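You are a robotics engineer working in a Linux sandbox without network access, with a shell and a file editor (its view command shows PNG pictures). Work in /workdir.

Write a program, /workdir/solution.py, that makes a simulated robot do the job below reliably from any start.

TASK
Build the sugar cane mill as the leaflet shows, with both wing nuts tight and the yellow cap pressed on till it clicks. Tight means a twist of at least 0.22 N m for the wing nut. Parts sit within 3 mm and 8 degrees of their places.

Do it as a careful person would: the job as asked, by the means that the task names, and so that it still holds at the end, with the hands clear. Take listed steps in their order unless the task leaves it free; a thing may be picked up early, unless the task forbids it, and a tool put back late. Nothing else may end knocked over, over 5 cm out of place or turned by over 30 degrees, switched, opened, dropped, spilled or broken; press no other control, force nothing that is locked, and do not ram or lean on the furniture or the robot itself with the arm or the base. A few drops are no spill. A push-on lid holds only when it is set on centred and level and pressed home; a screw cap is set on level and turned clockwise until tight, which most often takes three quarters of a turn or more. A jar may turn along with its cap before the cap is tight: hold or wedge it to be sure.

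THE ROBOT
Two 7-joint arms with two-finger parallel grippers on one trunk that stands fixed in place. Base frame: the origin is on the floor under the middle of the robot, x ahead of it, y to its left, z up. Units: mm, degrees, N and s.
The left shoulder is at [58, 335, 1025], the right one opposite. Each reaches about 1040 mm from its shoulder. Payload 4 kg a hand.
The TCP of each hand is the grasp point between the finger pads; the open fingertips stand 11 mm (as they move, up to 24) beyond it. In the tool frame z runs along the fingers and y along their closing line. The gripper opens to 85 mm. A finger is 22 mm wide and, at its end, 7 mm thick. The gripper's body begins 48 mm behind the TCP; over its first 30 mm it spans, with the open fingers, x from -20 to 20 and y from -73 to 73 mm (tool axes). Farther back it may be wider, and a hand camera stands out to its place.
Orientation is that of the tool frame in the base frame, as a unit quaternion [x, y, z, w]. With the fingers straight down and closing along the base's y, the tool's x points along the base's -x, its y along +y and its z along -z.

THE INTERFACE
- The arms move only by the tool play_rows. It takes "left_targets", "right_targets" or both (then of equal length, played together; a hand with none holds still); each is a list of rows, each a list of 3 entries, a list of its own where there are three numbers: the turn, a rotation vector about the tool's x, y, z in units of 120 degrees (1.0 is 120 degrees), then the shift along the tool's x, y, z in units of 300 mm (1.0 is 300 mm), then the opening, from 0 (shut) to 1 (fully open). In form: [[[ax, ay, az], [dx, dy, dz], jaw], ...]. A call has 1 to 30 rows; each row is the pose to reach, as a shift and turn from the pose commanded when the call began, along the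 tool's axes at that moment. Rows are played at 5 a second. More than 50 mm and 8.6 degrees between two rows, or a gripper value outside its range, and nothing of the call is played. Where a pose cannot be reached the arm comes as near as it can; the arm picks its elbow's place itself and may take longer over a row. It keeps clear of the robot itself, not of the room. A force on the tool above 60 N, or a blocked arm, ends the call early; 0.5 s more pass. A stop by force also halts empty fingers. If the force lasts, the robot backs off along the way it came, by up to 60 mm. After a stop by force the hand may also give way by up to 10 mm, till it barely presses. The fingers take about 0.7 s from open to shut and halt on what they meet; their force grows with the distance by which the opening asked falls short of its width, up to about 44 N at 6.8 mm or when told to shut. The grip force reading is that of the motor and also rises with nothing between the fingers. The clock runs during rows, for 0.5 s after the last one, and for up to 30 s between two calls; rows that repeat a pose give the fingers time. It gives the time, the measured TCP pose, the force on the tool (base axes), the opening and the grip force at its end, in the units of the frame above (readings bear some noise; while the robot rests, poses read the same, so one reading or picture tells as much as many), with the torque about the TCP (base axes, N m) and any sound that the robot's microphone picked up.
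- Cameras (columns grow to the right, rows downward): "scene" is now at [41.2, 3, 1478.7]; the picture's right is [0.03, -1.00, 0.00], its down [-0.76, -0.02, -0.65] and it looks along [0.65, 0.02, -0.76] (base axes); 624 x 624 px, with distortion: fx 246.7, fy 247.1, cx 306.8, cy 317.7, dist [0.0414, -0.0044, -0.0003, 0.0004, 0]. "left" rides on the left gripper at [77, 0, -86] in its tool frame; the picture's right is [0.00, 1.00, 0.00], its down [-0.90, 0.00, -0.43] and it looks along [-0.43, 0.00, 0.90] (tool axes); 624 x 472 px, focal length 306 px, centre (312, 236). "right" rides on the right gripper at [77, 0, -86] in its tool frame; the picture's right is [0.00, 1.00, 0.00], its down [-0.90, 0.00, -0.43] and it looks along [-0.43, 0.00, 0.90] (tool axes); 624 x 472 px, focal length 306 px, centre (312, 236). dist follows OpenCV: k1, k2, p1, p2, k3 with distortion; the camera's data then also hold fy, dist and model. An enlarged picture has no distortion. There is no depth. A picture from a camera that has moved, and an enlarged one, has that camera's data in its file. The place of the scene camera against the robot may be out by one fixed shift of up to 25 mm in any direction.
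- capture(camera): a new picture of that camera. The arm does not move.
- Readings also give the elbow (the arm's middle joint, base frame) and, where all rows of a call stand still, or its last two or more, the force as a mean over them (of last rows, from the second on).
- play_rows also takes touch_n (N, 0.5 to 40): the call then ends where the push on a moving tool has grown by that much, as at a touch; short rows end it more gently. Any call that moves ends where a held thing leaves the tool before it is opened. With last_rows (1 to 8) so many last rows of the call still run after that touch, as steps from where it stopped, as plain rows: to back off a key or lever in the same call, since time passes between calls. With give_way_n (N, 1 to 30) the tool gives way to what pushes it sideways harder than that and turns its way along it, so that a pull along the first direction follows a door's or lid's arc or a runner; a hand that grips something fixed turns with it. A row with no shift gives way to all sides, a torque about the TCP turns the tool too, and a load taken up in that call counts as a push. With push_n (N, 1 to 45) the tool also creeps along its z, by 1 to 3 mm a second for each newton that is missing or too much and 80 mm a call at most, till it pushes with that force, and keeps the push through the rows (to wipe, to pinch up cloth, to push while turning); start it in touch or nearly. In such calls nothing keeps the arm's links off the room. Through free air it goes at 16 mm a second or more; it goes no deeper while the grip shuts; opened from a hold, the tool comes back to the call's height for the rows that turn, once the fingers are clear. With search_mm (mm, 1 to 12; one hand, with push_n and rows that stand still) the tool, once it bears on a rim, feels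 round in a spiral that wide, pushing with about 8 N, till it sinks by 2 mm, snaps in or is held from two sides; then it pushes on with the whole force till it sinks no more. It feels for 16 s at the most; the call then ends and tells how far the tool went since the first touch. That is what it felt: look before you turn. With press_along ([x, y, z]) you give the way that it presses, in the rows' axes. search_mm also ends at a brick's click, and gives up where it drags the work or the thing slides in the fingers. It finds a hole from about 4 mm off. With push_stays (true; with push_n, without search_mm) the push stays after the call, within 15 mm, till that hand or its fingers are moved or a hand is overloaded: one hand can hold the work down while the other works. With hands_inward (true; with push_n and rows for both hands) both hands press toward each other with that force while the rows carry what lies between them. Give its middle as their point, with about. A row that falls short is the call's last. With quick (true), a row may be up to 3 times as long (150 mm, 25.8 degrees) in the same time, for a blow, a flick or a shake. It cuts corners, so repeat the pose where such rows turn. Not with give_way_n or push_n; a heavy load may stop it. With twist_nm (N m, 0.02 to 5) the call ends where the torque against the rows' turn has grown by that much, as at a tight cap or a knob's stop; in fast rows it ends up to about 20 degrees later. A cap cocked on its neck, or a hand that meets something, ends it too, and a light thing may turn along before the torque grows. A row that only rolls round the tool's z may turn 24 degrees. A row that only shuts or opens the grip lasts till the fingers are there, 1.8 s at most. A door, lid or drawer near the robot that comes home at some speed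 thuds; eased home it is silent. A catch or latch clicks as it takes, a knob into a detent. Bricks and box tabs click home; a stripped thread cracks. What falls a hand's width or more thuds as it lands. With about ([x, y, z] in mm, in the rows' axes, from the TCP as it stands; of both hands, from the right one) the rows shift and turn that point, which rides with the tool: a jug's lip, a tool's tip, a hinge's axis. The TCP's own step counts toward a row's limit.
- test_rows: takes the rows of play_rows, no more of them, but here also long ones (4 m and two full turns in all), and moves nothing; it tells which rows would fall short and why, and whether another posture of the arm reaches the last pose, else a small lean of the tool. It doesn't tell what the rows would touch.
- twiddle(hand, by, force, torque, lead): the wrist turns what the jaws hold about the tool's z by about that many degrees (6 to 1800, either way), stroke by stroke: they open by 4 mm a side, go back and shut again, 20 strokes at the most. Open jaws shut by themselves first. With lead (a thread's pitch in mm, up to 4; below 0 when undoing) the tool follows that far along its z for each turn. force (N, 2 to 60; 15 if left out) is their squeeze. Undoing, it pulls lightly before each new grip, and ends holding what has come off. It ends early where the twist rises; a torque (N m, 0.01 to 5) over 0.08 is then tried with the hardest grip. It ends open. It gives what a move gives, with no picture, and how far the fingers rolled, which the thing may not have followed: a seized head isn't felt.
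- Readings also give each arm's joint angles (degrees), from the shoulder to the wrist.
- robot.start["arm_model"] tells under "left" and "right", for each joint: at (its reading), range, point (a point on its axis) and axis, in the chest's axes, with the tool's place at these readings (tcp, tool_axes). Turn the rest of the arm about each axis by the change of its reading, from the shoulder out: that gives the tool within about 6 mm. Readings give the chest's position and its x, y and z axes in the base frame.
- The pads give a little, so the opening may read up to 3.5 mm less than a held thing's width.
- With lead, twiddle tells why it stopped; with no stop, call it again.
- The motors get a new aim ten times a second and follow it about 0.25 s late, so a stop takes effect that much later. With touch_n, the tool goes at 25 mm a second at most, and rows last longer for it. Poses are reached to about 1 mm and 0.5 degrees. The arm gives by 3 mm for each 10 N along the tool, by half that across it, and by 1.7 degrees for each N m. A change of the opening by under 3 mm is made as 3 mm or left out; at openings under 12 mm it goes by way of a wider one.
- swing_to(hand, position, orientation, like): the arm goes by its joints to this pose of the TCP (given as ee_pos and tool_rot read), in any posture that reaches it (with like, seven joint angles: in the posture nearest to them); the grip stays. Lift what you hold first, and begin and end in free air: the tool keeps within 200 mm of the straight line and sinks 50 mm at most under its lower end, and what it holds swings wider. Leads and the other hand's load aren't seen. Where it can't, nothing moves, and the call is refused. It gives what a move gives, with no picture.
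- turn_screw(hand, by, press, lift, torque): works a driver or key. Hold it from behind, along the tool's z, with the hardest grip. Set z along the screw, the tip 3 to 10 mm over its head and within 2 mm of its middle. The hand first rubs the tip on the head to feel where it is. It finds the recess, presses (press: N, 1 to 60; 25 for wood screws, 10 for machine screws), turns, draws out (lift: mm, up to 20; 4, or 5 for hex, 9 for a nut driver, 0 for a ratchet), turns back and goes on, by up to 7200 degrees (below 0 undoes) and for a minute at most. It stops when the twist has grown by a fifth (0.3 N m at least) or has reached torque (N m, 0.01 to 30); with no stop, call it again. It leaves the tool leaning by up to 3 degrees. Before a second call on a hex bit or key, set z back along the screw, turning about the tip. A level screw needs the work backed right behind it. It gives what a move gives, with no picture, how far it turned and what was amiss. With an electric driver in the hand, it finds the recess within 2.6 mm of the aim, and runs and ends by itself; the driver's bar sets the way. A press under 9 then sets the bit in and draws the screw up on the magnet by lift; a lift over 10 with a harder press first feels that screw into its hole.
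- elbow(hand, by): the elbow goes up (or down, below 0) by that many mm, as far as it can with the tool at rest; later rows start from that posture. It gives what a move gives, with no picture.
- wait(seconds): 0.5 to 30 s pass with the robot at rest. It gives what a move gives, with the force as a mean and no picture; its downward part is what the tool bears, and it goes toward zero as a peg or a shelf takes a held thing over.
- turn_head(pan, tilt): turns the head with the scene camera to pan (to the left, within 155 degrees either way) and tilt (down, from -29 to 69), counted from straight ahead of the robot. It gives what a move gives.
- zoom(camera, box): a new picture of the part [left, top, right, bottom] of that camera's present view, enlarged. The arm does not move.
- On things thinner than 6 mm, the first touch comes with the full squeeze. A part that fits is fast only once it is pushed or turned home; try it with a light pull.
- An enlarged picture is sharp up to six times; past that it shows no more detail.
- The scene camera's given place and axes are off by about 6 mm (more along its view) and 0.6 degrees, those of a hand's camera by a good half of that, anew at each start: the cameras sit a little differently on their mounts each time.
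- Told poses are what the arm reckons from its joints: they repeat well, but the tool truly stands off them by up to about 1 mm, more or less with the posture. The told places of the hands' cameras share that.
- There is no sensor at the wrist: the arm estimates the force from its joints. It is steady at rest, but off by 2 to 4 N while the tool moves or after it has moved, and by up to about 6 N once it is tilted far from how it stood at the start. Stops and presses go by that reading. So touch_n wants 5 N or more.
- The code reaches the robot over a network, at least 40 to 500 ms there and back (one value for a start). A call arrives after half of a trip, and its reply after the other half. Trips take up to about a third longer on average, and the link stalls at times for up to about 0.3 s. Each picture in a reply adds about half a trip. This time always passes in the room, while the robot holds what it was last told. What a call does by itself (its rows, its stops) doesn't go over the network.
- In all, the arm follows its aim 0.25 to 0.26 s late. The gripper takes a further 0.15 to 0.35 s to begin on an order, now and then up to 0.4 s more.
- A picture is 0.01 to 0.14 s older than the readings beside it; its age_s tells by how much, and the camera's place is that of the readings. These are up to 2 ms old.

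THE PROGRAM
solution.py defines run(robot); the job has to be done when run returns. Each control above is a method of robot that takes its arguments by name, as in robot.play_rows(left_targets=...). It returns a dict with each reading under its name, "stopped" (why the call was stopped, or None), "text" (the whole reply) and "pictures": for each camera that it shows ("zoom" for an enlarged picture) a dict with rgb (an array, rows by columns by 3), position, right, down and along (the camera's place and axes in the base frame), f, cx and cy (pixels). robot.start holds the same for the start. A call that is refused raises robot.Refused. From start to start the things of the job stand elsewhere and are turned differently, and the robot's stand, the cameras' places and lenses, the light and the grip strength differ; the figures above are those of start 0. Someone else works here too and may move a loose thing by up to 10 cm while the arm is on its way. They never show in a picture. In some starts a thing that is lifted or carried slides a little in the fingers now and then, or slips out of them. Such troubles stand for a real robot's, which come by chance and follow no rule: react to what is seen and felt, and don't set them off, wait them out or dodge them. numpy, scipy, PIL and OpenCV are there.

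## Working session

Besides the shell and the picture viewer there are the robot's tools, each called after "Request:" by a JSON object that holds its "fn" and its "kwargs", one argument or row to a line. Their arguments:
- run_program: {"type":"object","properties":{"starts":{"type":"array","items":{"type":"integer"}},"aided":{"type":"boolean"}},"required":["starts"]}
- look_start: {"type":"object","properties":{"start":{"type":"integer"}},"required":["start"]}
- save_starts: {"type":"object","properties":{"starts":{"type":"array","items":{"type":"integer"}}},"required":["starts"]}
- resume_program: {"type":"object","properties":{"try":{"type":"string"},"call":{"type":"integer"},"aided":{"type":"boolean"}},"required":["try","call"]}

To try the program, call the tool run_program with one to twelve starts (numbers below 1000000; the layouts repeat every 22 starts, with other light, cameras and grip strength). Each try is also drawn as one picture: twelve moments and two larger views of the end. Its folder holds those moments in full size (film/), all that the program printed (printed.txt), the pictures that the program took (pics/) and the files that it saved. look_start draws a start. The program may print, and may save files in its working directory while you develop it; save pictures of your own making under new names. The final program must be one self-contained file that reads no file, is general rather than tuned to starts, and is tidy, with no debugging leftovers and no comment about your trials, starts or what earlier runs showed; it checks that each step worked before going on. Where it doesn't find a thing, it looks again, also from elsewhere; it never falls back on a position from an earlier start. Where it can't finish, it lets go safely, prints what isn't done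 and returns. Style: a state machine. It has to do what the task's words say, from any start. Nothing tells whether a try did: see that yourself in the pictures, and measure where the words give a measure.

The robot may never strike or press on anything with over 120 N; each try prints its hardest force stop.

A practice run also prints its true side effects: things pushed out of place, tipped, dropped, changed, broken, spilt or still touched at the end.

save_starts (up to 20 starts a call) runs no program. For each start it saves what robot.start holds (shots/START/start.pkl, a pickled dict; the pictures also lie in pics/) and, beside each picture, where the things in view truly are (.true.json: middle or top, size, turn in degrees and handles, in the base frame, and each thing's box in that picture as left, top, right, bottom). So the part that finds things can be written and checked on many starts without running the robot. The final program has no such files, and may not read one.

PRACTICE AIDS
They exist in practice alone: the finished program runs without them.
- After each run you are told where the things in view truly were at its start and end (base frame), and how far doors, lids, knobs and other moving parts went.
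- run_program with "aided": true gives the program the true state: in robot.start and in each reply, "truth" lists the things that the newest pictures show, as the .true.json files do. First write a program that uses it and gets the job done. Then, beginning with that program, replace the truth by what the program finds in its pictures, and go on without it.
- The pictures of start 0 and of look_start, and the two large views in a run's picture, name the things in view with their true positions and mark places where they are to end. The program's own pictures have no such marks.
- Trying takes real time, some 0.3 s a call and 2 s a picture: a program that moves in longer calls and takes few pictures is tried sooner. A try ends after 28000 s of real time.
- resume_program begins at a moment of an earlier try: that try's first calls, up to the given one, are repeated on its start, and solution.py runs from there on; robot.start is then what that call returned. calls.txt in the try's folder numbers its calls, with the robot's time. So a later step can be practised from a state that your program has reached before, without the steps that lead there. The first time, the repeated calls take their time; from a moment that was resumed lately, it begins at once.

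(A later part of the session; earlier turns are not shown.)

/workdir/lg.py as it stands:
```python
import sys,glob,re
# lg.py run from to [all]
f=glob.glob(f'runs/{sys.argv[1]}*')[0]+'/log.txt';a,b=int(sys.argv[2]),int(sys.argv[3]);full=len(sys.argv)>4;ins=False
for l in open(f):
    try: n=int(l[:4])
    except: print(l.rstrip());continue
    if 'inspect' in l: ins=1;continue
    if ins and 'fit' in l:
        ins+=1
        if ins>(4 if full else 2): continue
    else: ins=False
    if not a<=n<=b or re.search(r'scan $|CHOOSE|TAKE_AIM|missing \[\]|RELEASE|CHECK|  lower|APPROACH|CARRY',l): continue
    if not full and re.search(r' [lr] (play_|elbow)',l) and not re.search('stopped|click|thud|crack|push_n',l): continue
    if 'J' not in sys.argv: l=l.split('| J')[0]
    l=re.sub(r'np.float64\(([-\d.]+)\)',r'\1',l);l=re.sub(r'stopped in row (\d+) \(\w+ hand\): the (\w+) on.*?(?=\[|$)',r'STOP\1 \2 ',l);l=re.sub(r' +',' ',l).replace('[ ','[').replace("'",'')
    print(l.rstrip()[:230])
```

View /tmp/a.png

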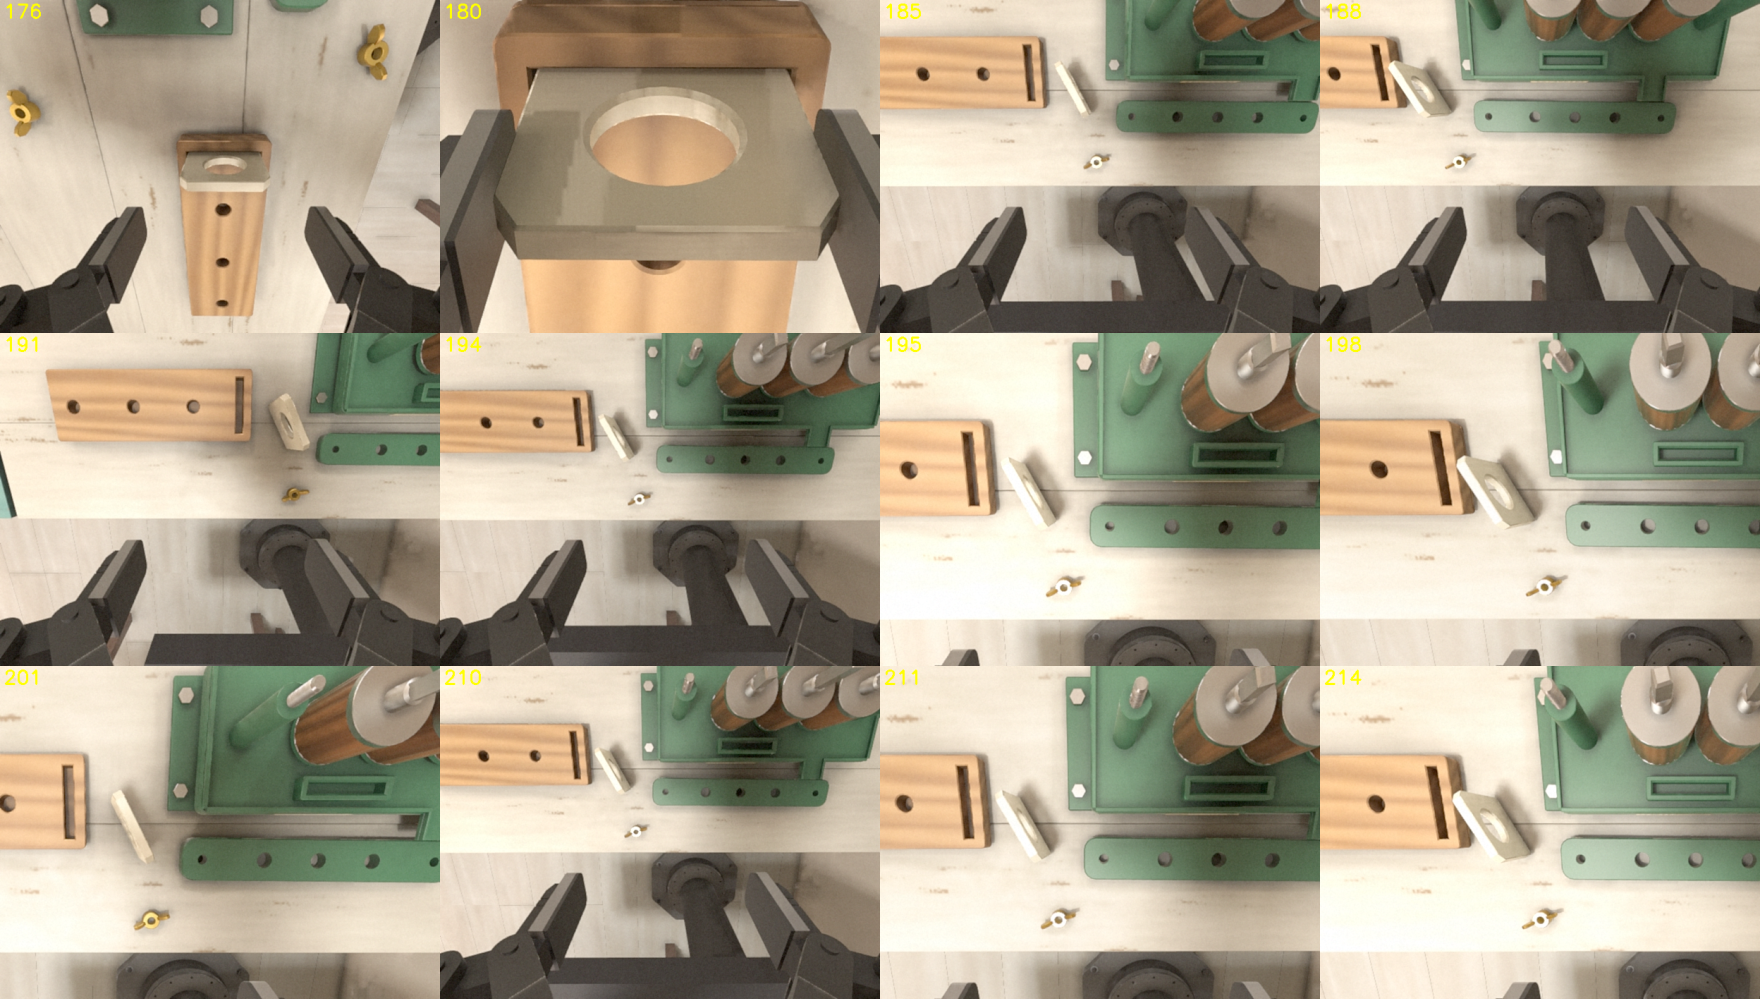

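```bash
cd /workdir && cat src/c_vision.py src/d_colour.py
```

```text
# ------------------------------------------------------------------ pictures and edge fits

class View:
    """A picture with its camera.  `mount` corrects the told place of the camera, in the camera's frame."""

    def __init__(self, picture, mount=np.eye(4)):
        self.rgb = np.ascontiguousarray(picture["rgb"], np.uint8)
        axes = np.array([picture["right"], picture["down"], picture["along"]], float).T
        self.told = pose(picture["position"], Rotation.from_matrix(axes).as_matrix())
        self.pose = self.told @ mount
        self.focal = np.array([picture["f"], picture.get("fy", picture["f"])], float)
        self.centre = np.array([picture["cx"], picture["cy"]], float) - 0.5
        self.distortion = None if picture.get("dist") is None else np.array(picture["dist"], float)
        self.size = np.array(self.rgb.shape[1::-1])
        self.log = np.log(self.rgb.astype(np.float32) + 24)
        self.blockers, self.tool = [], None
        self._maps = None

    @property
    def pixels(self):
        return np.stack(np.meshgrid(*map(np.arange, self.size)), -1)

    @property
    def eye(self):
        return self.pose[:3, 3]

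    def project(self, points):
        local = (np.asarray(points, float) - self.eye) @ self.pose[:3, :3]
        xy = local[..., :2] / np.maximum(local[..., 2:], 1.0)
        if self.distortion is not None:
            r2 = np.minimum(np.sum(xy ** 2, -1, keepdims=True), 4.0)
            xy = xy * (1 + self.distortion[0] * r2 + self.distortion[1] * r2 ** 2)
        return xy * self.focal + self.centre

    def ground(self, pixels, z):
        """Where the rays of these pixels meet the level z."""
        xy = straight = (np.asarray(pixels, float) - self.centre) / self.focal
        if self.distortion is not None:
            for _ in range(6):
                r2 = np.sum(xy ** 2, -1, keepdims=True)
                xy = straight / (1 + self.distortion[0] * r2 + self.distortion[1] * r2 ** 2)
        rays = np.concatenate([xy, np.ones_like(xy[..., :1])], -1) @ self.pose[:3, :3].T
        return self.eye + rays * (z - self.eye[2]) / np.minimum(rays[..., 2:], -1e-3)

    def shows(self, pixels, border=3):
        return np.all((pixels >= border) & (pixels <= self.size - 1 - border), -1)

    def scale(self, point):
        """Pixels per mm at that point."""
        return self.focal[0] / max((point - self.eye) @ self.pose[:3, 2], 1.0)

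    def unhidden(self, points, others=()):
        free = np.ones(len(points), bool)
        for shape, place in list(self.blockers) + list(others):
            back = inv(place)
            eye, local = apply(back, self.eye), apply(back, points)
            for solid in shape.solids:
                free[free] = solid.chord(eye, local[free], 0.4) < 1.2
        return free

    def edges(self, shape, place, others=(), most=900):
        """The visible edge points of a placed shape, in the shape's frame."""
        points, tangents = shape.edges_from(apply(inv(place), self.eye))
        keep = np.flatnonzero(self.shows(self.project(apply(place, points))))
        keep = keep[self.unhidden(apply(place, points[keep]), others)]
        if len(keep) > most:
            keep = keep[np.linspace(0, len(keep) - 1, most).astype(int)]
        return points[keep], tangents[keep]

    def noise(self):
        return self.edge_maps()[1]

    def edge_maps(self):
        """For a weak and a strong threshold and for 8 directions: the distance to the nearest edge."""
        if self._maps is None:
            smooth = cv2.GaussianBlur(self.log, (0, 0), 1.0)
            gx = cv2.Sobel(smooth, cv2.CV_32F, 1, 0, scale=1 / 8)
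            gy = cv2.Sobel(smooth, cv2.CV_32F, 0, 1, scale=1 / 8)
            xx, xy, yy = (gx * gx).mean(2), (gx * gy).mean(2), (gy * gy).mean(2)
            angle = 0.5 * np.arctan2(2 * xy, xx - yy)
            strength = np.sqrt(0.5 * (xx + yy + np.hypot(xx - yy, 2 * xy)))
            floor = max(float(np.percentile(strength, 35)), 0.0025)
            gain = 100 * np.minimum(strength / floor, 300)
            thin = cv2.Canny((gain * np.cos(angle)).astype(np.int16), (gain * np.sin(angle)).astype(np.int16),
                             300, 300, L2gradient=True) > 0
            maps = np.empty((2, 8) + thin.shape, np.float32)
            for way in range(8):
                aligned = thin & (np.abs(wrap(np.degrees(angle) - 22.5 * way, 180)) < 22.5)
                for level, least in enumerate((3, 9)):
                    gaps = np.uint8(~(aligned & (strength > least * floor)))
                    maps[level, way] = cv2.distanceTransform(gaps, cv2.DIST_L2, 3)
            self._maps = maps, floor
        return self._maps

    def normals(self, points, tangents):
        pixels = self.project(points)
        along = self.project(points + 0.1 * tangents) - pixels
        along /= np.maximum(np.linalg.norm(along, axis=-1, keepdims=True), 1e-9)
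        return pixels, along[..., ::-1] * [1, -1]

    def steps_across(self, pixels, normals, reach):
        """The edges on each normal within `reach` pixels: their offsets, and weights from 0 to 1."""
        span = np.arange(-reach - 3, reach + 4, dtype=np.float32)
        profile = 0
        for side in (-1.5, 0.0, 1.5):
            middle = pixels + side * normals[:, ::-1] * [1, -1]
            grid = (middle[:, None] + span[None, :, None] * normals[:, None]).astype(np.float32)
            profile = profile + cv2.remap(self.log, grid, None, cv2.INTER_CUBIC, borderMode=cv2.BORDER_REPLICATE)
        slope = np.sqrt(np.mean(gaussian_filter1d(profile / 3, 0.9, axis=1, order=1) ** 2, 2))
        left, mid, right = slope[:, 2:-4], slope[:, 3:-3], slope[:, 4:-2]
        offsets = span[3:-3] + np.clip(0.5 * (right - left) / np.maximum(2 * mid - left - right, 1e-9), -1, 1)
        weights = mid ** 2 / (mid ** 2 + (3.5 * self.noise()) ** 2)
        return offsets, np.where((mid > left) & (mid >= right), weights, 0)


class Fit:
    """A fitted pose; `score` is the share of the model's visible edges that the pictures bear out."""

    def __init__(self, place, score, count):
        self.pose, self.score, self.count = place, score, count

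    @property
    def evidence(self):
        """Ranks different shapes: edges that are there count for a fit, and missing ones against it."""
        return (self.score - 0.45) * self.count


def moved(place, frame, twist):
    return frame @ from_twist(twist) @ inv(frame) @ place


def search(views, shape, place, spread, frame=None, others=(), keep=1):
    """A wide search round `place`: `spread` bounds the six shifts and turns in `frame`.  Gives the best poses."""
    frame = pose(place[:3, 3]) if frame is None else frame
    spread = np.array(spread, float)
    data = []
    for view in views:
        points, tangents = view.edges(shape, place, others, 260)
        if len(points):
            local = inv(frame) @ place
            data.append((view, apply(local, points), tangents @ local[:3, :3].T, view.scale(frame[:3, 3])))
    if not data:
        return [place]

    def scores(twists, blur):
        spin = frame[:3, :3] @ Rotation.from_rotvec(twists[:, 3:], degrees=True).as_matrix()
        total = 0
        for view, points, tangents, scale in data:
            world = points @ spin.transpose(0, 2, 1) + apply(frame, twists[:, :3])[:, None]
            pixels, normals = view.normals(world, tangents @ spin.transpose(0, 2, 1))
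            way = np.rint(np.arctan2(normals[..., 1], normals[..., 0]) * 8 / np.pi).astype(int) % 8
            u, v = np.moveaxis(np.clip(np.rint(pixels).astype(int), 0, view.size - 1), -1, 0)
            gaps = view.edge_maps()[0][:, way, v, u] / max(blur * scale, 1.0)
            total = total + np.sum(np.mean(1 / (1 + gaps ** 2), 0) * view.shows(pixels, 0), 1)
        return total

    random = np.random.default_rng(0)
    radius = np.median(np.linalg.norm(data[0][1], axis=1))
    per_mm = np.r_[np.ones(3), np.full(3, 57.3 / radius)]
    twists = random.uniform(-1, 1, (2500, 6)) * spread
    twists[0] = 0
    blur = np.clip(np.max(spread / per_mm) / 5, 0.5, 3.0)
    for _ in range(5):
        seeds = []
        for twist in twists[np.argsort(-scores(twists, blur))[:200]]:
            if len(seeds) < 10 and all(np.max(np.abs(twist - seed) / per_mm) > 0.7 * blur for seed in seeds):
                seeds.append(twist)
        jitter = random.normal(size=(len(seeds), 60, 6)) * np.minimum(0.7 * blur * per_mm, spread / 2)
        jitter[:, 0] = 0
        twists = np.clip((np.array(seeds)[:, None] + jitter).reshape(-1, 6), -spread, spread)
        blur = max(0.65 * blur, 0.25)
    return [moved(place, frame, seed) for seed in seeds[:keep]]


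def refine(views, shape, place, sigma, frame=None, others=(), prior=None, reach=0.8):
    """Pulls the shape's edges onto the nearest edges of the pictures; `sigma` ties it to the pose `prior`."""
    prior = place if prior is None else prior
    frame = pose(prior[:3, 3]) if frame is None else frame
    stiffness = np.diag(1 / np.maximum(sigma, 1e-3) ** 2)
    twist = to_twist(inv(frame) @ place @ inv(prior) @ frame)
    support = np.zeros(0)
    for width in (reach, reach / 2, reach / 4, 0.0):
        place = moved(prior, frame, twist)
        found = []
        for view in views:
            points, tangents = view.edges(shape, place, others)
            if len(points) < 5:
                continue
            pixels, normals = view.normals(apply(place, points), tangents @ place[:3, :3].T)
            scale = view.scale(apply(place, points).mean(0))
            blur = max(width * scale, 0.1 * scale, 0.8)
            offsets, weights = view.steps_across(pixels, normals, int(3 * blur) + 2)
            slopes = np.stack([
                np.sum((view.project(apply(moved(prior, frame, twist + 0.01 * d), points)) - pixels) * normals, 1) / 0.01
                for d in np.eye(6)], 1)
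            found.append((offsets, weights, slopes, blur, scale))
        if not found:
            return Fit(place, 0.0, 0)
        step = np.zeros(6)
        for _ in range(5):
            lhs, rhs, support = stiffness.copy(), -stiffness @ twist, []
            for offsets, weights, slopes, blur, scale in found:
                miss = offsets - (slopes @ step)[:, None]
                likely = weights * np.exp(-0.5 * (miss / blur) ** 2)
                best = np.arange(len(miss)), likely.argmax(1)
                trust = likely[best] * min(1.0, 40 / len(miss)) / (0.5 * blur) ** 2
                lhs += slopes.T @ (slopes * trust[:, None])
                rhs += slopes.T @ (trust * offsets[best])
                support.append((weights * np.exp(-0.5 * (miss / max(1.2, 0.2 * scale)) ** 2)).max(1))
            step = np.linalg.solve(lhs, rhs)
        twist, support = twist + step, np.concatenate(support)
    return Fit(moved(prior, frame, twist), float(support.mean()), len(support))


def locate(views, shape, place, spread, frame=None, others=()):
    """The pose within about `spread` of `place` that fits the pictures best."""
    frame = pose(place[:3, 3]) if frame is None else frame
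    seeds = search(views, shape, place, spread, frame, others, keep=3)
    fits = [refine(views, shape, seed, spread, frame, others, place) for seed in seeds]
    return max(fits, key=lambda fit: fit.score)


# ------------------------------------------------------------------ colours and outlines

COLOURS = ("green", "red", "black", "wood", "brass", "pale")
PLAIN = len(COLOURS) + 1
UNSEEN = 0.45


def ramp(value, low, high):
    return np.clip((value - low) / (high - low), 0, 1)


def colour_maps(view, background):
    """For each colour, how much each pixel has it; the `background` pixels are mostly the neutral table."""
    light = np.log(cv2.GaussianBlur(view.rgb.astype(np.float32), (0, 0), 0.7) + 6)
    neutral = np.median(light[background if background.sum() > 500 else np.ones_like(background)], 0)
    red, green, blue = np.moveaxis(light - neutral, -1, 0)
    warm, yellow = red - green, green - blue
    maps = {"green": ramp(-warm, 0.1, 0.24) * ramp(yellow, -0.08, 0.0),
            "red": ramp(warm, 0.3, 0.55) * ramp(warm - 2.5 * yellow, 0.1, 0.35),
            "brass": ramp(yellow, 0.22, 0.42) * ramp(yellow - 1.5 * warm, -0.02, 0.16) * ramp(warm, -0.1, -0.02),
            "black": ramp(-red, 0.4, 0.75) * ramp(-yellow, -0.1, -0.03) * ramp(-np.abs(warm), -0.22, -0.14)}
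    maps["wood"] = ramp(warm, 0.1, 0.21) * ramp(yellow, 0.04, 0.12) * (1 - maps["brass"]) * (1 - maps["red"])
    maps["pale"] = ramp(red, -1.0, -0.6) * (1 - np.max(list(maps.values()), 0))
    maps["dark"] = ramp(-red, 0.15, 0.4)
    return {colour: np.float32(values) for colour, values in maps.items()}


def paint(view, shape, place, canvas, origin=0, colours=None):
    """Draws a placed shape, or its bodies of some colours, each body with the number of its colour."""
    bodies = [(apply(place, solid.points), solid.colour) for solid in shape.solids if not colours or solid.colour in colours]
    for points, colour in sorted(bodies, key=lambda body: -np.linalg.norm(body[0].mean(0) - view.eye)):
        if np.max((points - view.eye) @ view.pose[:3, 2]) > 10:
            outline = cv2.convexHull(np.int32(16 * np.clip(view.project(points) - origin, -8000, 8000)))
            cv2.fillConvexPoly(canvas, outline, COLOURS.index(colour) + 1 if colour else PLAIN, shift=4)
    return canvas


def widened(mask, pixels):
    size = 2 * max(1, int(round(pixels))) + 1
    return cv2.dilate(np.uint8(mask), cv2.getStructuringElement(cv2.MORPH_ELLIPSE, (size, size))) > 0


def cover(view, bodies, margin, colours=None):
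    """The pixels that these bodies cover, and those within `margin` pixels of them."""
    canvas = np.zeros(view.size[::-1], np.uint8)
    for shape, place in bodies:
        paint(view, shape, place, canvas, colours=colours)
    return widened(canvas, margin) if margin > 0 else ~widened(canvas == 0, -margin)


def window(image, low, high):
    """A part of a colour map, which may reach over its border."""
    size = tuple(int(n) for n in high - low)
    return cv2.warpAffine(image, np.c_[np.eye(2), -low], size, flags=cv2.INTER_NEAREST, borderValue=UNSEEN)


def slide(view, maps, kind, place, reach):
    """Slides the kind's coloured outline over the maps by up to `reach` mm: the best match (0 to 1) and its pose."""
    middle = apply(place, kind.middle)
    scale = view.scale(middle)
    pixels = view.project(apply(place, kind.hull.points))
    fringe, steps = max(2.0, 3 * scale), int(reach * scale) + 1
    low, high = np.int32(pixels.min(0) - fringe - 2), np.int32(pixels.max(0) + fringe + 3)
    if np.max(high - low) > 3 * view.size[0]:
        return 0.0, place
    labels = paint(view, kind.shape, place, np.zeros((high - low)[::-1], np.uint8), low)
    response, total = 0.0, 0.0
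    for number, colour in enumerate(COLOURS, 1):
        inside = labels == number
        if inside.any():
            outside = widened(inside, fringe) & ~inside
            template = inside / inside.sum() - 0.8 * outside / outside.sum()
            part = window(maps[colour], low - steps, high + steps)
            response = response + np.sqrt(inside.sum()) * cv2.matchTemplate(part, np.float32(template), cv2.TM_CCORR)
            total += np.sqrt(inside.sum())
    if not total:
        return 0.0, place
    _, best, _, at = cv2.minMaxLoc(response)
    there = view.ground(view.project(middle) + np.array(at) - steps, middle[2])
    return best / total, pose(there - middle) @ place


def spun(kind, place, angle):
    """The pose turned about the vertical through the thing's middle."""
    return swivel(place, apply(place, kind.middle), angle)


def match(view, maps, kind, rest, pixel, level, reach):
    """The best matches of a kind that rests so on that level, near a pixel: one for each way round that it may lie."""
    middle = apply(rest, kind.middle)
    place = pose(view.ground(pixel, level + middle[2]) - middle) @ rest
    upright = abs(rest[2, 2]) > 0.99
    period = kind.outline if upright else 360
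    step = min(30.0, 900 / kind.radius, period / 3 or 1)

    def best_of(place, angles, reach):
        return max((slide(view, maps, kind, spun(kind, place, angle), reach) for angle in angles), key=lambda m: m[0])

    best = best_of(place, np.arange(0, period or 1, step), reach)
    while period and best[0] > 0.2 and step * kind.radius > 100:
        step /= 2
        best = best_of(best[1], (-step, 0, step), 8)
    others = [180] if not upright else np.arange(period, kind.period, period) if period else []
    return [best] + [best_of(best[1], [angle], reach) for angle in others]


def blobs(view, values, level, least):
    """The patches of a colour map with at least that area in square mm: their middle pixels and areas, largest first."""
    _, _, stats, middles = cv2.connectedComponentsWithStats(np.uint8(values > 0.5))
    found = [(pixel, area / view.scale(view.ground(pixel, level)) ** 2)
             for pixel, area in zip(middles[1:], stats[1:, cv2.CC_STAT_AREA]) if area >= 12]
    return sorted((blob for blob in found if blob[1] >= least), key=lambda blob: -blob[1])


def crossing(views, pixels):
    """The point nearest to the rays of these pixels, one in each view, and how far the rays miss it."""
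    rays = [unit(view.ground(pixel, view.eye[2] - 100) - view.eye) for view, pixel in zip(views, pixels)]
    across = [np.eye(3) - np.outer(ray, ray) for ray in rays]
    point = np.linalg.solve(sum(across) + 1e-9 * np.eye(3), sum(flat @ view.eye for flat, view in zip(across, views)))
    return point, max(np.linalg.norm(flat @ (point - view.eye)) for flat, view in zip(across, views))


def outline_matches(views, maps, kind, point):
    """The poses in which the kind's coloured outline, round this point, fits two views best; it may lie in any way at all."""
    def matched(place):
        slid = [slide(view, colours, kind, place, 0.25 * kind.radius) for view, colours in zip(views, maps)]
        centre, _ = crossing(views, [view.project(apply(there, kind.centre)) for view, (_, there) in zip(views, slid)])
        return sum(score for score, _ in slid), pose(centre - apply(place, kind.centre)) @ place

    def improved(best, step=12.0):
        while kind.radius * step > 250:
            frame = pose(apply(best[1], kind.centre))
            turned = (moved(best[1], frame, sign * step * axis) for axis in np.eye(6)[3:] for sign in (1, -1))
            best, step = max(best, *map(matched, turned), key=lambda entry: entry[0]), 0.6 * step
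        return best

    turns = [turn("z", 137.5 * k) @ turn("y", np.degrees(np.arccos(1 - k / 40))) @ turn("z", spin)
             for k in range(81) for spin in range(0, kind.outline or 1, 30)]
    found = sorted((matched(pose(point - apply(turned, kind.centre)) @ turned) for turned in turns), key=lambda entry: -entry[0])
    return [(improved(entry) if kind.outline > 90 else entry)[1] for entry in found[:32]]


def fit_freely(views, kind, guesses, others, reach=4.0):
    """The best fit near any of these poses.  One that lies nearly as the kind rests on a level is taken to do so."""
    def near(place, spread):
        return locate(views, kind.shape, place, spread, place @ pose(kind.middle), others)

    points = kind.hull.points - kind.middle
    swings = np.array([min(240 * reach / np.linalg.norm(np.delete(points, axis, 1), axis=1).max(), 16) for axis in range(3)])
    swings[2] *= bool(kind.period)
    fits = sorted((near(place, np.r_[reach, reach, reach, swings]) for place in guesses), key=lambda fit: -fit.evidence)
    swings = np.r_[swings[:2] / 2, 45 if kind.period and not kind.outline else swings[2] / 2]
    best = max((near(fit.pose, np.r_[2.5, 2.5, 2.5, swings]) for fit in fits[:4]), key=lambda fit: fit.evidence)
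    frame = pose(apply(best.pose, kind.middle))
    spins = range(0, 360, kind.outline) if kind.outline else [-bearing(best.pose[2, :3]) + half for half in (0, 180)]
    up = max((best.pose[:3, :3] @ (rest @ turn("z", spin))[2, :3] for rest in kind.rests for spin in spins), key=lambda up: up[2])
    if up[2] > 0.985:
        level = moved(best.pose, frame, np.r_[0, 0, 0, np.degrees(np.cross(up, UP))])
        level = locate(views, kind.shape, level, [2, 2, 2, 0, 0, 4], frame, others)
        return level if level.score > best.score - 0.03 else best
    return best
```

```bash
cd /workdir && sed -n 95,264p src/a_geom.py; cat src/b_models.py
```

```text
def hand_pose(position, heading=0.0, tilt=0.0, roll=0.0):
    """Fingers down, the camera on the side of `heading`, the fingers leaning that way by `tilt`."""
    return pose(position) @ turn("z", heading) @ turn("y", -tilt) @ turn("x", 180 + roll)


# ------------------------------------------------------------------ shapes

def circle(radius, count=40):
    a = np.linspace(0, 2 * np.pi, count, endpoint=False)
    return radius * np.c_[np.cos(a), np.sin(a)]


def rectangle(x0, x1, y0, y1):
    return np.array([[x0, y0], [x1, y0], [x1, y1], [x0, y1]], float)


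def square(half):
    return rectangle(-half, half, -half, half)


def rounded(half_x, half_y, radius):
    a = np.radians(np.linspace(0, 90, 5))
    arc = np.c_[half_x - radius + radius * np.cos(a), half_y - radius + radius * np.sin(a)]
    half = np.r_[arc, arc[::-1] * [-1, 1]]
    return np.r_[half, -half]


def inset(polygon, by):
    """An anticlockwise polygon with its sides moved inward."""
    along = unit(np.roll(polygon, -1, 0) - polygon)
    after = np.c_[-along[:, 1], along[:, 0]]
    before = np.roll(after, 1, 0)
    return polygon + by * (before + after) / (1 + np.sum(before * after, 1))[:, None]


def at_height(polygon, z):
    return np.c_[polygon, np.full(len(polygon), float(z))]


def corners(x0, x1, y0, y1, z0, z1):
    return np.array(list(itertools.product((x0, x1), (y0, y1), (z0, z1))), float)


class Solid:
    """A convex body."""

    def __init__(self, points, colour=None):
        hull = ConvexHull(points)
        self.colour, self.volume = colour, hull.volume
        self.points, self.triangles = hull.points[hull.vertices], hull.points[hull.simplices]
        self.planes = np.unique(hull.equations.round(5), axis=0)
        shares = np.abs(np.linalg.det(self.triangles - self.points[0]))
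        self.centre = np.average((self.triangles.sum(1) + self.points[0]) / 4, 0, shares)
        self.radius = np.linalg.norm(self.points - self.centre, axis=1).max()

    def skin(self, pitch):
        """Points all over the surface, about `pitch` apart."""
        found = [self.points]
        for triangle in self.triangles:
            count = int(np.linalg.norm(triangle - np.roll(triangle, 1, 0), axis=1).max() / pitch) + 1
            i, j = np.nonzero(np.add.outer(np.arange(count + 1), np.arange(count + 1)) <= count)
            found.append(np.c_[i, j, count - i - j] @ triangle / count)
        found = np.vstack(found)
        return found[np.unique(np.rint(found / pitch), axis=0, return_index=True)[1]]

    def chord(self, eye, points, grow=0.0):
        """The length of each line of sight that runs inside the body."""
        rays, towards = points - eye, self.centre - eye
        lengths, chords = np.linalg.norm(rays, axis=1), np.zeros(len(points))
        near = (rays @ towards) ** 2 > (towards @ towards - (self.radius + 1) ** 2) * lengths ** 2
        if near.any():
            slope = rays[near] @ self.planes[:, :3].T
            t = (grow - self.planes[:, :3] @ eye - self.planes[:, 3]) / np.where(np.abs(slope) < 1e-9, 1e-9, slope)
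            enters = np.where(slope <= -1e-9, t, 0).max(1)
            leaves = np.minimum(np.where(slope > -1e-9, t, 1).min(1), 1)
            chords[near] = np.maximum(leaves - np.maximum(enters, 0), 0) * lengths[near]
        return chords


class Shape:
    """Convex bodies, the points of their sharp edges, and round surfaces, whose outline moves with the eye."""

    def __init__(self, pitch, colour=None):
        self.pitch, self.colour = pitch, colour
        self.solids, self.rounds = [], []
        self.points, self.tangents, self.sunk = np.zeros((0, 3)), np.zeros((0, 3)), np.zeros(0)

    def _add(self, points, tangents, sunk):
        self.points = np.r_[self.points, points]
        self.tangents = np.r_[self.tangents, tangents]
        self.sunk = np.r_[self.sunk, np.broadcast_to(sunk, len(points))]

    def line(self, a, b, sunk=0.0):
        a, b = np.asarray(a, float), np.asarray(b, float)
        count = int(round(np.linalg.norm(b - a) / self.pitch))
        if count:
            share = (np.arange(count)[:, None] + 0.5) / count
            self._add(a + share * (b - a), np.tile(unit(b - a), (count, 1)), sunk)

    def loop(self, points, sunk=0.0):
        for a, b in zip(points, np.roll(points, -1, 0)):
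            self.line(a, b, sunk)

    def ring(self, radius, z, place=np.eye(4), sunk=0.0):
        """A circular edge; `sunk` is its depth inside a body that has no hole of its own."""
        way = circle(1.0, max(24, int(2 * np.pi * radius / self.pitch)))
        self._add(apply(place, at_height(radius * way, z)),
                  at_height(way[:, ::-1] * [-1, 1], 0) @ place[:3, :3].T, sunk)

    def lathe(self, profile, x=0.0, y=0.0, rings=None):
        """A convex turned body from (radius, z) pairs; `rings` picks the sharp ones."""
        self.block(np.vstack([at_height(circle(r) + [x, y], z) for r, z in profile]))
        for k in range(len(profile)) if rings is None else rings:
            self.ring(*profile[k], shift(x, y))
        for (r0, z0), (r1, z1) in zip(profile, profile[1:]):
            count = int((z1 - z0) / self.pitch) if z1 - z0 > 2 else 0
            for share in (np.arange(count) + 0.5) / max(count, 1):
                self.rounds.append((x, y, z0 + share * (z1 - z0), r0 + share * (r1 - r0), (r1 - r0) / (z1 - z0)))

    def prism(self, polygon, z0, z1, below=0.0, above=0.0, place=np.eye(4), pieces=None):
        """An upright polygon with chamfered rims; `pieces` are its convex parts if it is not convex."""
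        def layers(outline):
            steps = [(below, z0)] + [(0, z0 + below)] * (below > 0) + [(0, z1 - above)] * (above > 0) + [(above, z1)]
            return [apply(place, at_height(inset(outline, by), z)) for by, z in steps]

        for layer in layers(polygon):
            self.loop(layer)
        for corner in polygon:
            self.line(*apply(place, [[*corner, z0 + below], [*corner, z1 - above]]))
        for piece in [polygon] if pieces is None else pieces:
            self.block(np.vstack(layers(piece)))

    def block(self, points):
        """A body that hides and collides, but whose edges are not looked for."""
        self.solids.append(Solid(points, self.colour))

    def include(self, other, place, span):
        """Takes in another upright shape, with those of its edges that lie within `span` of the z axis."""
        points = apply(place, other.points)
        near = np.hypot(points[:, 0], points[:, 1]) < span
        self._add(points[near], other.tangents[near] @ place[:3, :3].T, other.sunk[near])
        rounds = [(*apply(place, centre), radius, slope) for *centre, radius, slope in other.rounds]
        self.rounds += [(x, y, z, radius, slope) for x, y, z, radius, slope in rounds if np.hypot(x, y) + radius < span]
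        self.solids += [Solid(apply(place, solid.points), solid.colour) for solid in other.solids]

    def hull_points(self):
        return np.vstack([solid.points for solid in self.solids])

    def skin(self, pitch):
        return np.vstack([solid.skin(pitch) for solid in self.solids])

    def edges_from(self, eye):
        """The edge points and their tangents that an eye (in the shape's frame) sees."""
        points, tangents, sunk = [self.points], [self.tangents], [self.sunk]
        if self.rounds:
            x, y, z, r, slope = np.array(self.rounds).T
            towards = np.arctan2(eye[1] - y, eye[0] - x)
            cosine = (r + slope * (eye[2] - z)) / np.maximum(np.hypot(eye[0] - x, eye[1] - y), 1e-6)
            seen = np.abs(cosine) < 0.97
            for side in (-1, 1):
                a = towards + side * np.arccos(np.clip(cosine, -1, 1))
                points.append(np.c_[x + r * np.cos(a), y + r * np.sin(a), z][seen])
                tangents.append(unit(np.c_[slope * np.cos(a), slope * np.sin(a), np.ones_like(a)])[seen])
                sunk.append(np.zeros(seen.sum()))
        points, tangents, sunk = np.vstack(points), np.vstack(tangents), np.concatenate(sunk)
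        free = np.ones(len(points), bool)
        for solid in self.solids:
            free[free] = solid.chord(eye, points[free], -0.05) < 0.25 + 1.7 * sunk[free]
        return points[free], tangents[free]


# ------------------------------------------------------------------ the gripper

FULL_OPENING = 85.0
CAMERA_MOUNT = pose((77.3, 0.0, -86.6), np.array([[0, 1, 0], [-0.9026, 0, -0.4305], [-0.4305, 0, 0.9026]]).T)


def fingertip(opening):
    """How far the fingertips stand beyond the TCP; they swing on a parallelogram."""
    return np.sqrt(57.5 ** 2 - (opening / 2 - 5.7) ** 2) - 33.0


def pad_shape(opening):
    """The finger pads, whose edges show the hand's camera where it sits."""
    shape, tip = Shape(0.7), fingertip(opening)
    a = np.radians([0, 30, 60, 90])
    corner = np.c_[6.5 + 4.5 * np.cos(a), tip - 4.5 + 4.5 * np.sin(a)]
    outline = np.r_[[[11, tip - 37.6]], corner, corner[::-1] * [-1, 1], [[-11, tip - 37.6]]]
    for side in (-1, 1):
        face, seam, back = (np.insert(outline, 1, side * (opening / 2 + y), axis=1) for y in (0.1, 1.7, 6.8))
        shape.loop(face)
        for a, b in ((back[0], back[1]), (seam[0], seam[1]), (seam[0], seam[-1]), (face[0], back[0]), (face[3], back[3])):
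            shape.line(a, b)
        shape.block(np.r_[face, back])
        shape.block(corners(-7.5, 7.5, side * (opening / 2 + 1.6), side * (opening / 2 + 25), tip - 70, tip - 36.6))
        shape.block(corners(-19.5, 19.5, side * (opening / 2 - 3), side * (opening / 2 + 25), tip - 70, tip - 50))
    return shape


@functools.lru_cache(maxsize=None)
def finger_shape(opening):
    shape, half, tip = Shape(1.0), opening / 2, fingertip(opening)
    for side in (-1, 1):
        for boxes in ([(x, half, half + 6.7, tip - 38, tip - back) for x, back in ((6.5, 0), (9.7, 1.3), (11, 4.5))],
                      [(7.5, half + 5, half + 13.5, tip - 40, tip - 6.5)],
                      [(13.5, half + 1, half + 32, tip - 58, tip - 46), (9, half + 6, half + 14, tip - 34, tip - 33)],
                      [(19.5, half + 0.5, half + 15, tip - 52, tip - 37), (19.5, 6, 20, -85, -75)],
                      [(13.5, half + 18, half + 32, tip - 58, tip - 44), (13.5, 50, 68, -88, -74)]):
            shape.block(np.vstack([corners(-x, x, side * y0, side * y1, z0, z1) for x, y0, y1, z0, z1 in boxes]))
    return shape


def wrist_shape():
    """The palm, the cameras and the last links of the arm."""
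    shape = Shape(1.0)
    shape.block(np.r_[corners(-20, 20, -24, 24, -52, -48), at_height(circle(40, 12), -90), at_height(circle(44, 12), -150)])
    shape.block(corners(-58, -28, -22, 22, -128, -72))
    shape.block(np.r_[corners(62, 102, -17, 17, -118, -72), corners(35, 36, -6, 6, -125, -105)])
    shape.block(corners(0, 92, -50, 50, -195, -142))
    shape.block(np.r_[at_height(circle(46, 12), -150), at_height(circle(58, 12), -360)])
    return shape


WRIST = wrist_shape()
PALM = Shape(1.0)
PALM.solids = WRIST.solids[:1]
WRIST_SKIN = np.vstack([solid.skin(pitch) for solid, pitch in zip(WRIST.solids, (10, 12, 10, 18, 25))])


@functools.lru_cache(maxsize=None)
def hand_skin(opening):
    fingers = finger_shape(opening).solids
    return np.vstack([WRIST_SKIN] + [solid.skin(pitch) for solid, pitch in zip(fingers, (4, 6, 9, 9, 10) * 2)])


# ------------------------------------------------------------------ the kit
# The mill's frame: the origin is the middle hole of the deck, x points to the back, y to the left.

DECK, USUAL_DECK = 40.0, 760.0
SHAFTS = (0.0, 54.0, -54.0)
POSTS = (116.0, -116.0)
SLOT, SLOT_RIM = (-42.0, 27.0), 13.8
BEAM_SEAT, BEAM_TOP, STUD_TOP, PITCH = 80.0, 96.0, 105.0, 1.25
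HOLDER_HOLES, HOLDER_SLOT = (-97.3, -22.6, 52.0), shift(110, 0, 4) @ turn("z", 90)


def base_shape():
    shape = Shape(1.0, "green")
    shape.block(corners(-60.2, 60.2, -143, 143, -DECK, 0))
    shape.block(corners(-58, 58, -168, 168, -DECK, -DECK + 9))
    shape.block(corners(-84, -60, -85, -55, -3, 0))
    for y in SHAFTS:
        shape.ring(11.5, 0, shift(0, y))
        shape.ring(10.3, -1.2, shift(0, y), sunk=1.2)
    for y in POSTS:
        shape.pitch, shape.colour = 2.5, "green"
        shape.lathe([(10, 0), (10, BEAM_SEAT - 0.5), (9.5, BEAM_SEAT)], 0, y, rings=[0, 2])
        shape.pitch, shape.colour = 1.0, None
        shape.lathe([(4, BEAM_SEAT), (4, STUD_TOP - 1), (3, STUD_TOP)], 0, y)
    shape.pitch, shape.colour = 2.5, "green"
    shape.prism(rectangle(-9.5, 9.5, -38, 38) + SLOT, 0, SLOT_RIM)
    shape.loop(at_height(rectangle(-6, 6, -34.1, 34.1) + SLOT, SLOT_RIM))
    shape.loop(at_height(rectangle(-4.5, 4.5, -32.5, 32.5) + SLOT, SLOT_RIM - 1.4), sunk=1.5)
    shape.pitch = 9.0
    for rim in ((57.2, 60.2, -140, 140), (-57.2, 57.2, 140, 143), (-57.2, 57.2, -143, -140), (-60.2, -57.2, -55, 140),
                (-60.2, -57.2, -140, -85), (-84, -57.2, -58, -55), (-84, -57.2, -85, -82)):
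        shape.prism(rectangle(*rim), 0, 5.3)
    return shape


def bush_shape():
    shape = Shape(0.7, "brass")
    shape.lathe([(9.3, 0), (10, 0.7), (10, 10)], rings=[0, 1])
    shape.lathe([(14.3, 10), (15, 10.7), (15, 18.3), (14.3, 19)])
    shape.ring(8.85, 19)
    shape.ring(7.35, 17.5, sunk=1.5)
    shape.ring(7.35, 0)
    return shape


def roller_shape(square_top, pin=0.0):
    shape = Shape(1.0)
    shape.lathe([(5.2, 0), (7, 1.8), (7, 15.6)], rings=[0, 1])
    shape.pitch = 2.0
    shape.lathe([(24.6, 15.6), (25, 16), (25, 21.6)], rings=[1, 2])
    shape.lathe([(25, 80.6), (25, 86.2), (24.6, 86.6)])
    shape.colour = "wood"
    shape.lathe([(25, 21.6), (25, 80.6)], rings=[])
    shape.pitch, shape.colour = 0.7, None
    shape.lathe([(7, 86.6), (7, 101.35), (5.65, 102.7)])
    shape.prism(square(4.65), 102.7, square_top, above=1.35)
    if pin:
        shape.lathe([(3.3, square_top), (3.3, square_top + pin - 1), (2.3, square_top + pin)])
    return shape


def guide_shape():
    shape = Shape(1.5, "pale")
    outline = np.array([[-31, 0], [31, 0], [32, 1.4], [32, 62.1], [26, 70], [-26, 70], [-32, 62.1], [-32, 1.4]])
    shape.prism(outline, -4, 4, 0.7, 0.7, place=turn("x", 90))
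    for side in (-1, 1):
        shape.ring(17.4, side * 4, shift(z=42) @ turn("x", 90))
        shape.ring(15.9, side * 2.5, shift(z=42) @ turn("x", 90), sunk=1.5)
    return shape


def beam_shape():
    shape = Shape(3.0, "green")
    shape.prism(rounded(136, 21, 11), 0, 16, 1.2, 1.2)
    shape.pitch = 1.0
    for x in SHAFTS + POSTS:
        for z in (0, 16):
            shape.ring(7.6 if x in SHAFTS else 4.7, z, shift(x))
    return shape


def nut_shape():
    shape = Shape(0.6, "brass")
    shape.lathe([(8.35, 0), (9, 0.65), (9, 11.35), (8.35, 12)])
    shape.ring(4.35, 12)
    shape.ring(4.35, 0)
    wing = np.array([[6, 2.9], [15, 5], [20, 12], [19.5, 18], [16, 20], [6, 12.2]])
    for angle in (0, 180):
        shape.prism(wing, -2.05, 2.05, 0.65, 0.65, place=turn("z", angle) @ turn("x", 90))
    return shape


def gear_shape():
    shape = Shape(0.9, "red")
    tooth = np.array([[21.95, -4.1], [26.8, -3.1], [30.4, -1.6], [30.4, 1.6], [26.8, 3.1], [21.95, 4.1]])
    spins = [turn("z", 30 * k)[:2, :2].T for k in range(12)]
    rooted = tooth - np.outer([2, 0, 0, 0, 0, 2], [1, 0])
    core = np.vstack([tooth[[0, -1]] @ spin for spin in spins])
    shape.prism(np.vstack([tooth @ spin for spin in spins]), 0, 10, 0.8, 0.8,
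                pieces=[rooted @ spin for spin in spins] + [core])
    shape.lathe([(13, 10), (13, 21.3), (12.3, 22)])
    shape.pitch = 0.3
    shape.loop(at_height(square(5.1), 22))
    shape.loop(at_height(square(6.2), 0))
    return shape


def crank_shape():
    shape = Shape(0.9, "black")
    shape.lathe([(12.3, 0), (13, 0.7), (13, 15.3), (12.3, 16)])
    shape.loop(at_height(square(5.15), 16))
    shape.loop(at_height(square(6.5), 0))
    shape.pitch = 1.8
    shape.prism(np.array([[10.5, -7.5], [94, -7.5], [98, -3.5], [98, 3.5], [94, 7.5], [10.5, 7.5]]), 4, 12, 0.7, 0.7)
    shape.colour = "wood"
    shape.lathe([(7.5, 12), (11, 55), (9.1, 69), (8.1, 70)], 88, 0, rings=[0, 3])
    shape.colour = None
    shape.block(np.vstack([at_height(circle(7, 6) + [88, 0], z) for z in (0, 4)]))
    return shape


def cap_shape():
    shape = Shape(0.7, "brass")
    shape.lathe([(11.3, 0), (12, 0.7), (12, 10), (12, 14), (9, 17)])
    shape.ring(5.2, 0)
    shape.ring(3.7, 1.5, sunk=1.5)
    return shape


def holder_shape():
    shape = Shape(3.0, "wood")
    shape.prism(rounded(125, 42, 4.6), 0, 22, above=1.0)
    shape.pitch = 1.0
    for x in HOLDER_HOLES:
        shape.ring(7.8, 22, shift(x))
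    return shape


def leaflet_shape():
    shape = Shape(6.0)
    leaning = shift(z=3.7) @ turn("z", -90) @ turn("x", 60)
    shape.loop(apply(leaning, at_height(rectangle(-210, 210, 0, 300), 0)))
    for low in range(0, 300, 30):
        shape.block(apply(leaning, corners(-210, 210, low, low + 30, -3, 0)))
    return shape


def resting_poses(shape, period):
    """The ways in which a shape can lie on the level z = 0, the upright one first."""
    hull = Solid(shape.hull_points())
    centre = np.average([solid.centre for solid in shape.solids], 0, [solid.volume for solid in shape.solids])
    found = {0: np.eye(4)}
    for *normal, offset in hull.planes:
        normal = np.array(normal)
        foot = centre - (normal @ centre + offset) * normal
        rim = hull.planes[hull.planes[:, :3] @ normal < 0.9999]
        slack = -(rim[:, :3] @ foot + rim[:, 3]) / np.linalg.norm(np.cross(rim[:, :3], normal), axis=1).clip(1e-6)
        lean = np.degrees(np.arccos(np.clip(-normal[2], -1, 1)))
        side = bearing(normal) if period and 3 < lean < 177 else 0.0
        if slack.min() > (0.06 if period else 0.04) * np.linalg.norm(centre - foot) and lean > 3:
            key = round(lean / 12), round(side % (period or 360) / 20) % round((period or 360) / 20)
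            found.setdefault(key, shift(z=-offset) @ turn("y", lean) @ turn("z", -side))
    return list(found.values())


class Kind:
    """A kind of thing.  It repeats every `period` degrees about its z (0: round), its outline every `outline`."""

    def __init__(self, name, count, shape, colour, period, outline=None, may_fall=True):
        self.name, self.count, self.shape, self.colour, self.period = name, count, shape, colour, period
        self.outline = period if outline is None else outline
        self.rests = resting_poses(shape, self.outline) if may_fall else [np.eye(4)]
        self.hull = Solid(shape.hull_points())
        low, high = self.hull.points.min(0), self.hull.points.max(0)
        self.middle, self.radius, self.height = (low + high) / 2, np.linalg.norm(high - low) / 2, high[2]
        coloured = [solid for solid in shape.solids if solid.colour == colour]
        self.patch = 0.1 * sum(solid.volume for solid in coloured) ** (2 / 3) + 60
        self.centre = np.average([solid.centre for solid in coloured], 0, [solid.volume for solid in coloured])

    def skin(self):
        return self.shape.skin(6.0)


BASE = Kind("base", 1, base_shape(), "green", 360, may_fall=False)
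BUSH = Kind("bush", 3, bush_shape(), "brass", 0)
LONG_ROLLER = Kind("long roller", 1, roller_shape(142.2, 10), "wood", 90, 0)
SHORT_ROLLER = Kind("short roller", 2, roller_shape(124), "wood", 90, 0)
GUIDE = Kind("cane guide", 1, guide_shape(), "pale", 180)
BEAM = Kind("top beam", 1, beam_shape(), "green", 180)
NUT = Kind("wing nut", 2, nut_shape(), "brass", 180)
NUT.rests.append(shift(z=9) @ turn("x", 90))
GEAR = Kind("gear", 3, gear_shape(), "red", 90, 30)
CRANK = Kind("crank", 1, crank_shape(), "black", 360)
CAP = Kind("cap", 1, cap_shape(), "brass", 0)
HOLDER = Kind("holder", 1, holder_shape(), "wood", 360, 180, may_fall=False)
LEAFLET = Kind("leaflet", 1, leaflet_shape(), None, 360, may_fall=False)
```

```bash
cd /workdir && python lg.py 026_start15 196 245 all | cut -c1-210
```

```text
 196 408.5 l play_ 15 [719.3 192.1 801.3] w57.7 F [-1.3 0.5 -0.1] Tz0.04
 197 409.4 l elbow 0 {by: 73.31} [719.4 192. 801.7] w57.7 F [-1.1 0.4 -0.1] Tz0.04
 198 409.4 fit wing nut 0.81 611 [-0. -0. -0. -0. -0. 0.]
 198 409.4 fit wing nut 0.81 611 [0. 0. -0. -0. -0. 0.1]
 198 409.4 plan wing nut [720.8 192.2 732.9] lean0 left w 18 tilt 0 roll 0 open 34 cost-2.6 seat [-0. 116. 96.] cpu0.2
 198 409.4 GRASP wing nut
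 199 412.9 l play_ 1 [721. 192.2 801.8] w33.5 F [-1.5 0.4 1.3] Tz0.13
 200 415.7 l play_ 11 {touch_n: 8.0} [721.1 191.9 746.7] w33.5 F [-1. 0.2 1.2] Tz0.10
 201 416.9 l play_ 1 [721.1 191.9 746.6] w17.9 F [-0.8 0.3 1.4] Tz0.11
 202 416.9 fit wing nut 0.77 516 [-0.7 0.1 0. 0. 0. 0.1]
 203 420.6 l play_ 12 [640.4 87.2 908.2] w17.9 F [-1.2 1.8 -0.4] Tz0.18
 204 422.6 l elbow 0 {by: 83.84} [640.5 87.3 908.1] w17.9 F [-0.4 0.4 -0.1] Tz0.18
 205 422.6 fit wing nut 0.81 516 [0. 0. 0. -0. 0. -0.]
 206 422.6 fit site 0.61 224 [0.5 -0.9 0. -0. -0. -0. ]
 206 422.6 INSERT wing nut
 207 425.2 l play_ 4 [639.8 56.9 900. ] w17.9 F [-0.9 1.7 1.1] Tz0.15
 208 426.5 l elbow 0 {by: 29.39} [640.1 57. 900.1] w17.9 F [-0.7 0.2 -0.7] Tz0.10
 209 427.3 l play_ 1 [640. 57. 899.8] w17.9 F [-0.7 0.2 -0.4] Tz0.11
 210 427.3 fit wing nut 0.78 517 [0. -0. -0. -0. 0. -0.]
 211 428.7 l play_ 1 [640.2 56.8 895. ] w17.9 F [-1.7 0.5 0.6] Tz0.08
 212 430.4 l play_ 5 {touch_n: 9.0} [640.9 56.2 890.4] w17.9 F [-1.4 0. 0.9] Tz0.10 stopped in row 5 (left hand): TOUCH
 212 430.4 -> 7.8
 212 430.4 SCREW
 213 432.8 l play_ 16 {twist_nm: 0.5} [640.5 56.2 889.9] w17.9 F [2.2 -3.2 1.8] Tz0.20 yaw-51.2
 213 432.8 REGRIP
 214 434.6 l play_ 1 [640.5 56.2 889.9] w53.4 F [-1.1 0.2 -0.7] Tz0.17
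 215 434.6 fit wing nut 0.54 615 [-0.4 0.1 -0. -0. 0. 46.8]
 215 434.6 fit wing nut 0.54 609 [-0.6 0.3 -0.3 0.3 0.4 46.6]
 216 438.9 l play_ 14 [640.1 58. 884.4] w53.4 F [-1.2 0.1 0.7] Tz0.14
 217 440.3 l play_ 1 [640.3 55.5 884.6] w17.9 F [2.3 -3.3 0.2] Tz0.21
 217 440.3 SCREW
 218 443.7 l play_ 25 {twist_nm: 0.5} [640.5 56. 884.2] w17.9 F [-2.4 -1.7 1.5] Tz0.16 yaw-52.0
 218 443.7 REGRIP
 219 445.1 l play_ 1 [641.7 58.3 883.3] w54.2 F [-0.6 0.3 1. ] Tz0.04
 220 445.1 fit wing nut 0.52 612 [-0.4 0.2 0. 0. 0. -31.7]
 220 445.1 fit wing nut 0.54 614 [-0.3 0.1 0.3 0. -0. -46.1]
 221 449.5 l play_ 14 [640.3 57.9 884.7] w54.2 F [-0.5 -1. -0.6] Tz0.09
 222 451.4 l play_ 1 [640.7 56.1 885.1] w39.4 F [2. -3.7 0.4] Tz0.09
 222 451.4 setback the fingers did not get hold of the wing nut
 222 451.4 REGRIP
 223 453.2 l play_ 1 [640.7 56. 885.1] w53.8 F [-1.2 -0.5 -0.4] Tz0.06
 224 453.2 fit wing nut 0.74 610 [-0.5 -0.3 0. -0. -0. -30.7]
 224 453.2 fit wing nut 0.78 611 [-0.1 -0.2 0.6 0.1 -0.4 -31.1]
 225 457.7 l play_ 14 [640.4 56.5 884.5] w53.8 F [-1.6 1. -0.1] Tz0.06
 226 459.0 l play_ 1 [640.6 56.4 884.3] w17.9 F [-0.2 0.4 0. ] Tz0.07
 226 459.0 SCREW
 227 464.8 l play_ 30 {twist_nm: 0.5} [640.7 55.7 883.8] w17.9 F [2.4 -1.9 0.1] Tz0.20 yaw-51.8
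 228 465.6 l play_ 7 {twist_nm: 0.5} [640.7 55.7 883.8] w17.9 F [2.1 -2.9 0.2] Tz0.19 yaw-52.0
 228 465.6 REGRIP
 229 467.4 l play_ 1 [640.8 55.6 884. ] w53.4 F [-1.7 0.8 0.6] Tz0.15
 230 467.4 fit wing nut 0.48 586 [-0.6 0.5 0. 0. 0. -41.9]
 230 467.4 fit wing nut 0.49 592 [-0.5 0.4 0.3 0.2 0.5 -41.7]
 230 467.4 setback the wing nut is not on its stud
 230 467.4 LOSE
 230 467.4 forget
 230 467.4 forgot wing nut [640.4 56.7 873.9]
 231 469.8 l play_ 1 [640.7 55.6 883.8] w27.7 F [-1.7 0.7 0.7] Tz0.15
 231 469.8 RECOVER
 232 470.6 l play_ 1 [640. 57.5 883.9] w27.7 F [-0.2 -0.1 0.8] Tz0.13
 233 470.6 REFUSED play_rows was refused: row 1 steps farther than a row can; nothing moved
 234 472.3 l play_ 1 [640. 57.7 884.8] w85.0 F [-0.1 -0.3 0.3] Tz0.12
 235 475.5 l play_ 13 [550.5 56.2 929.2] w85.0 F [-0.3 -0.1 -0.2] Tz0.05
 236 479.1 l elbow 0 {by: 225.12} [550.7 55.4 929.3] w85.0 F [0.1 -0.4 -1.3] Tz0.17
 237 479.1 missing [wing nut] cpu0.5
 238 480.6 l play_ 1 [550.8 55.7 929.1] w85.0 F [0.1 -0.4 -1.4] Tz0.18
 239 482.8 l play_ 8 [551.1 -56.4 928.6] w85.0 F [-0.6 1.6 -0.2] Tz0.05
 240 482.8 missing [wing nut] cpu2.2
 240 482.8 admit
 240 482.8 admit [(wing nut, 0.8, 1222)] (array([640.8, 55.9, 876.1]), 0)
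 240 482.8 EXAMINE
 241 511.9 l play_ 1 [551.1 -56.4 928.7] w85.0 F [-0.5 1.6 -0.1] Tz0.05
 242 514.0 l play_ 8 [581.1 55.7 951. ] w85.0 F [-0.7 -1.1 -1.1] Tz0.19
 245 515.7 l play_ 1 [581.1 55.7 951.1] w85.0 F [-0.7 -1. -1.2] Tz0.17
```

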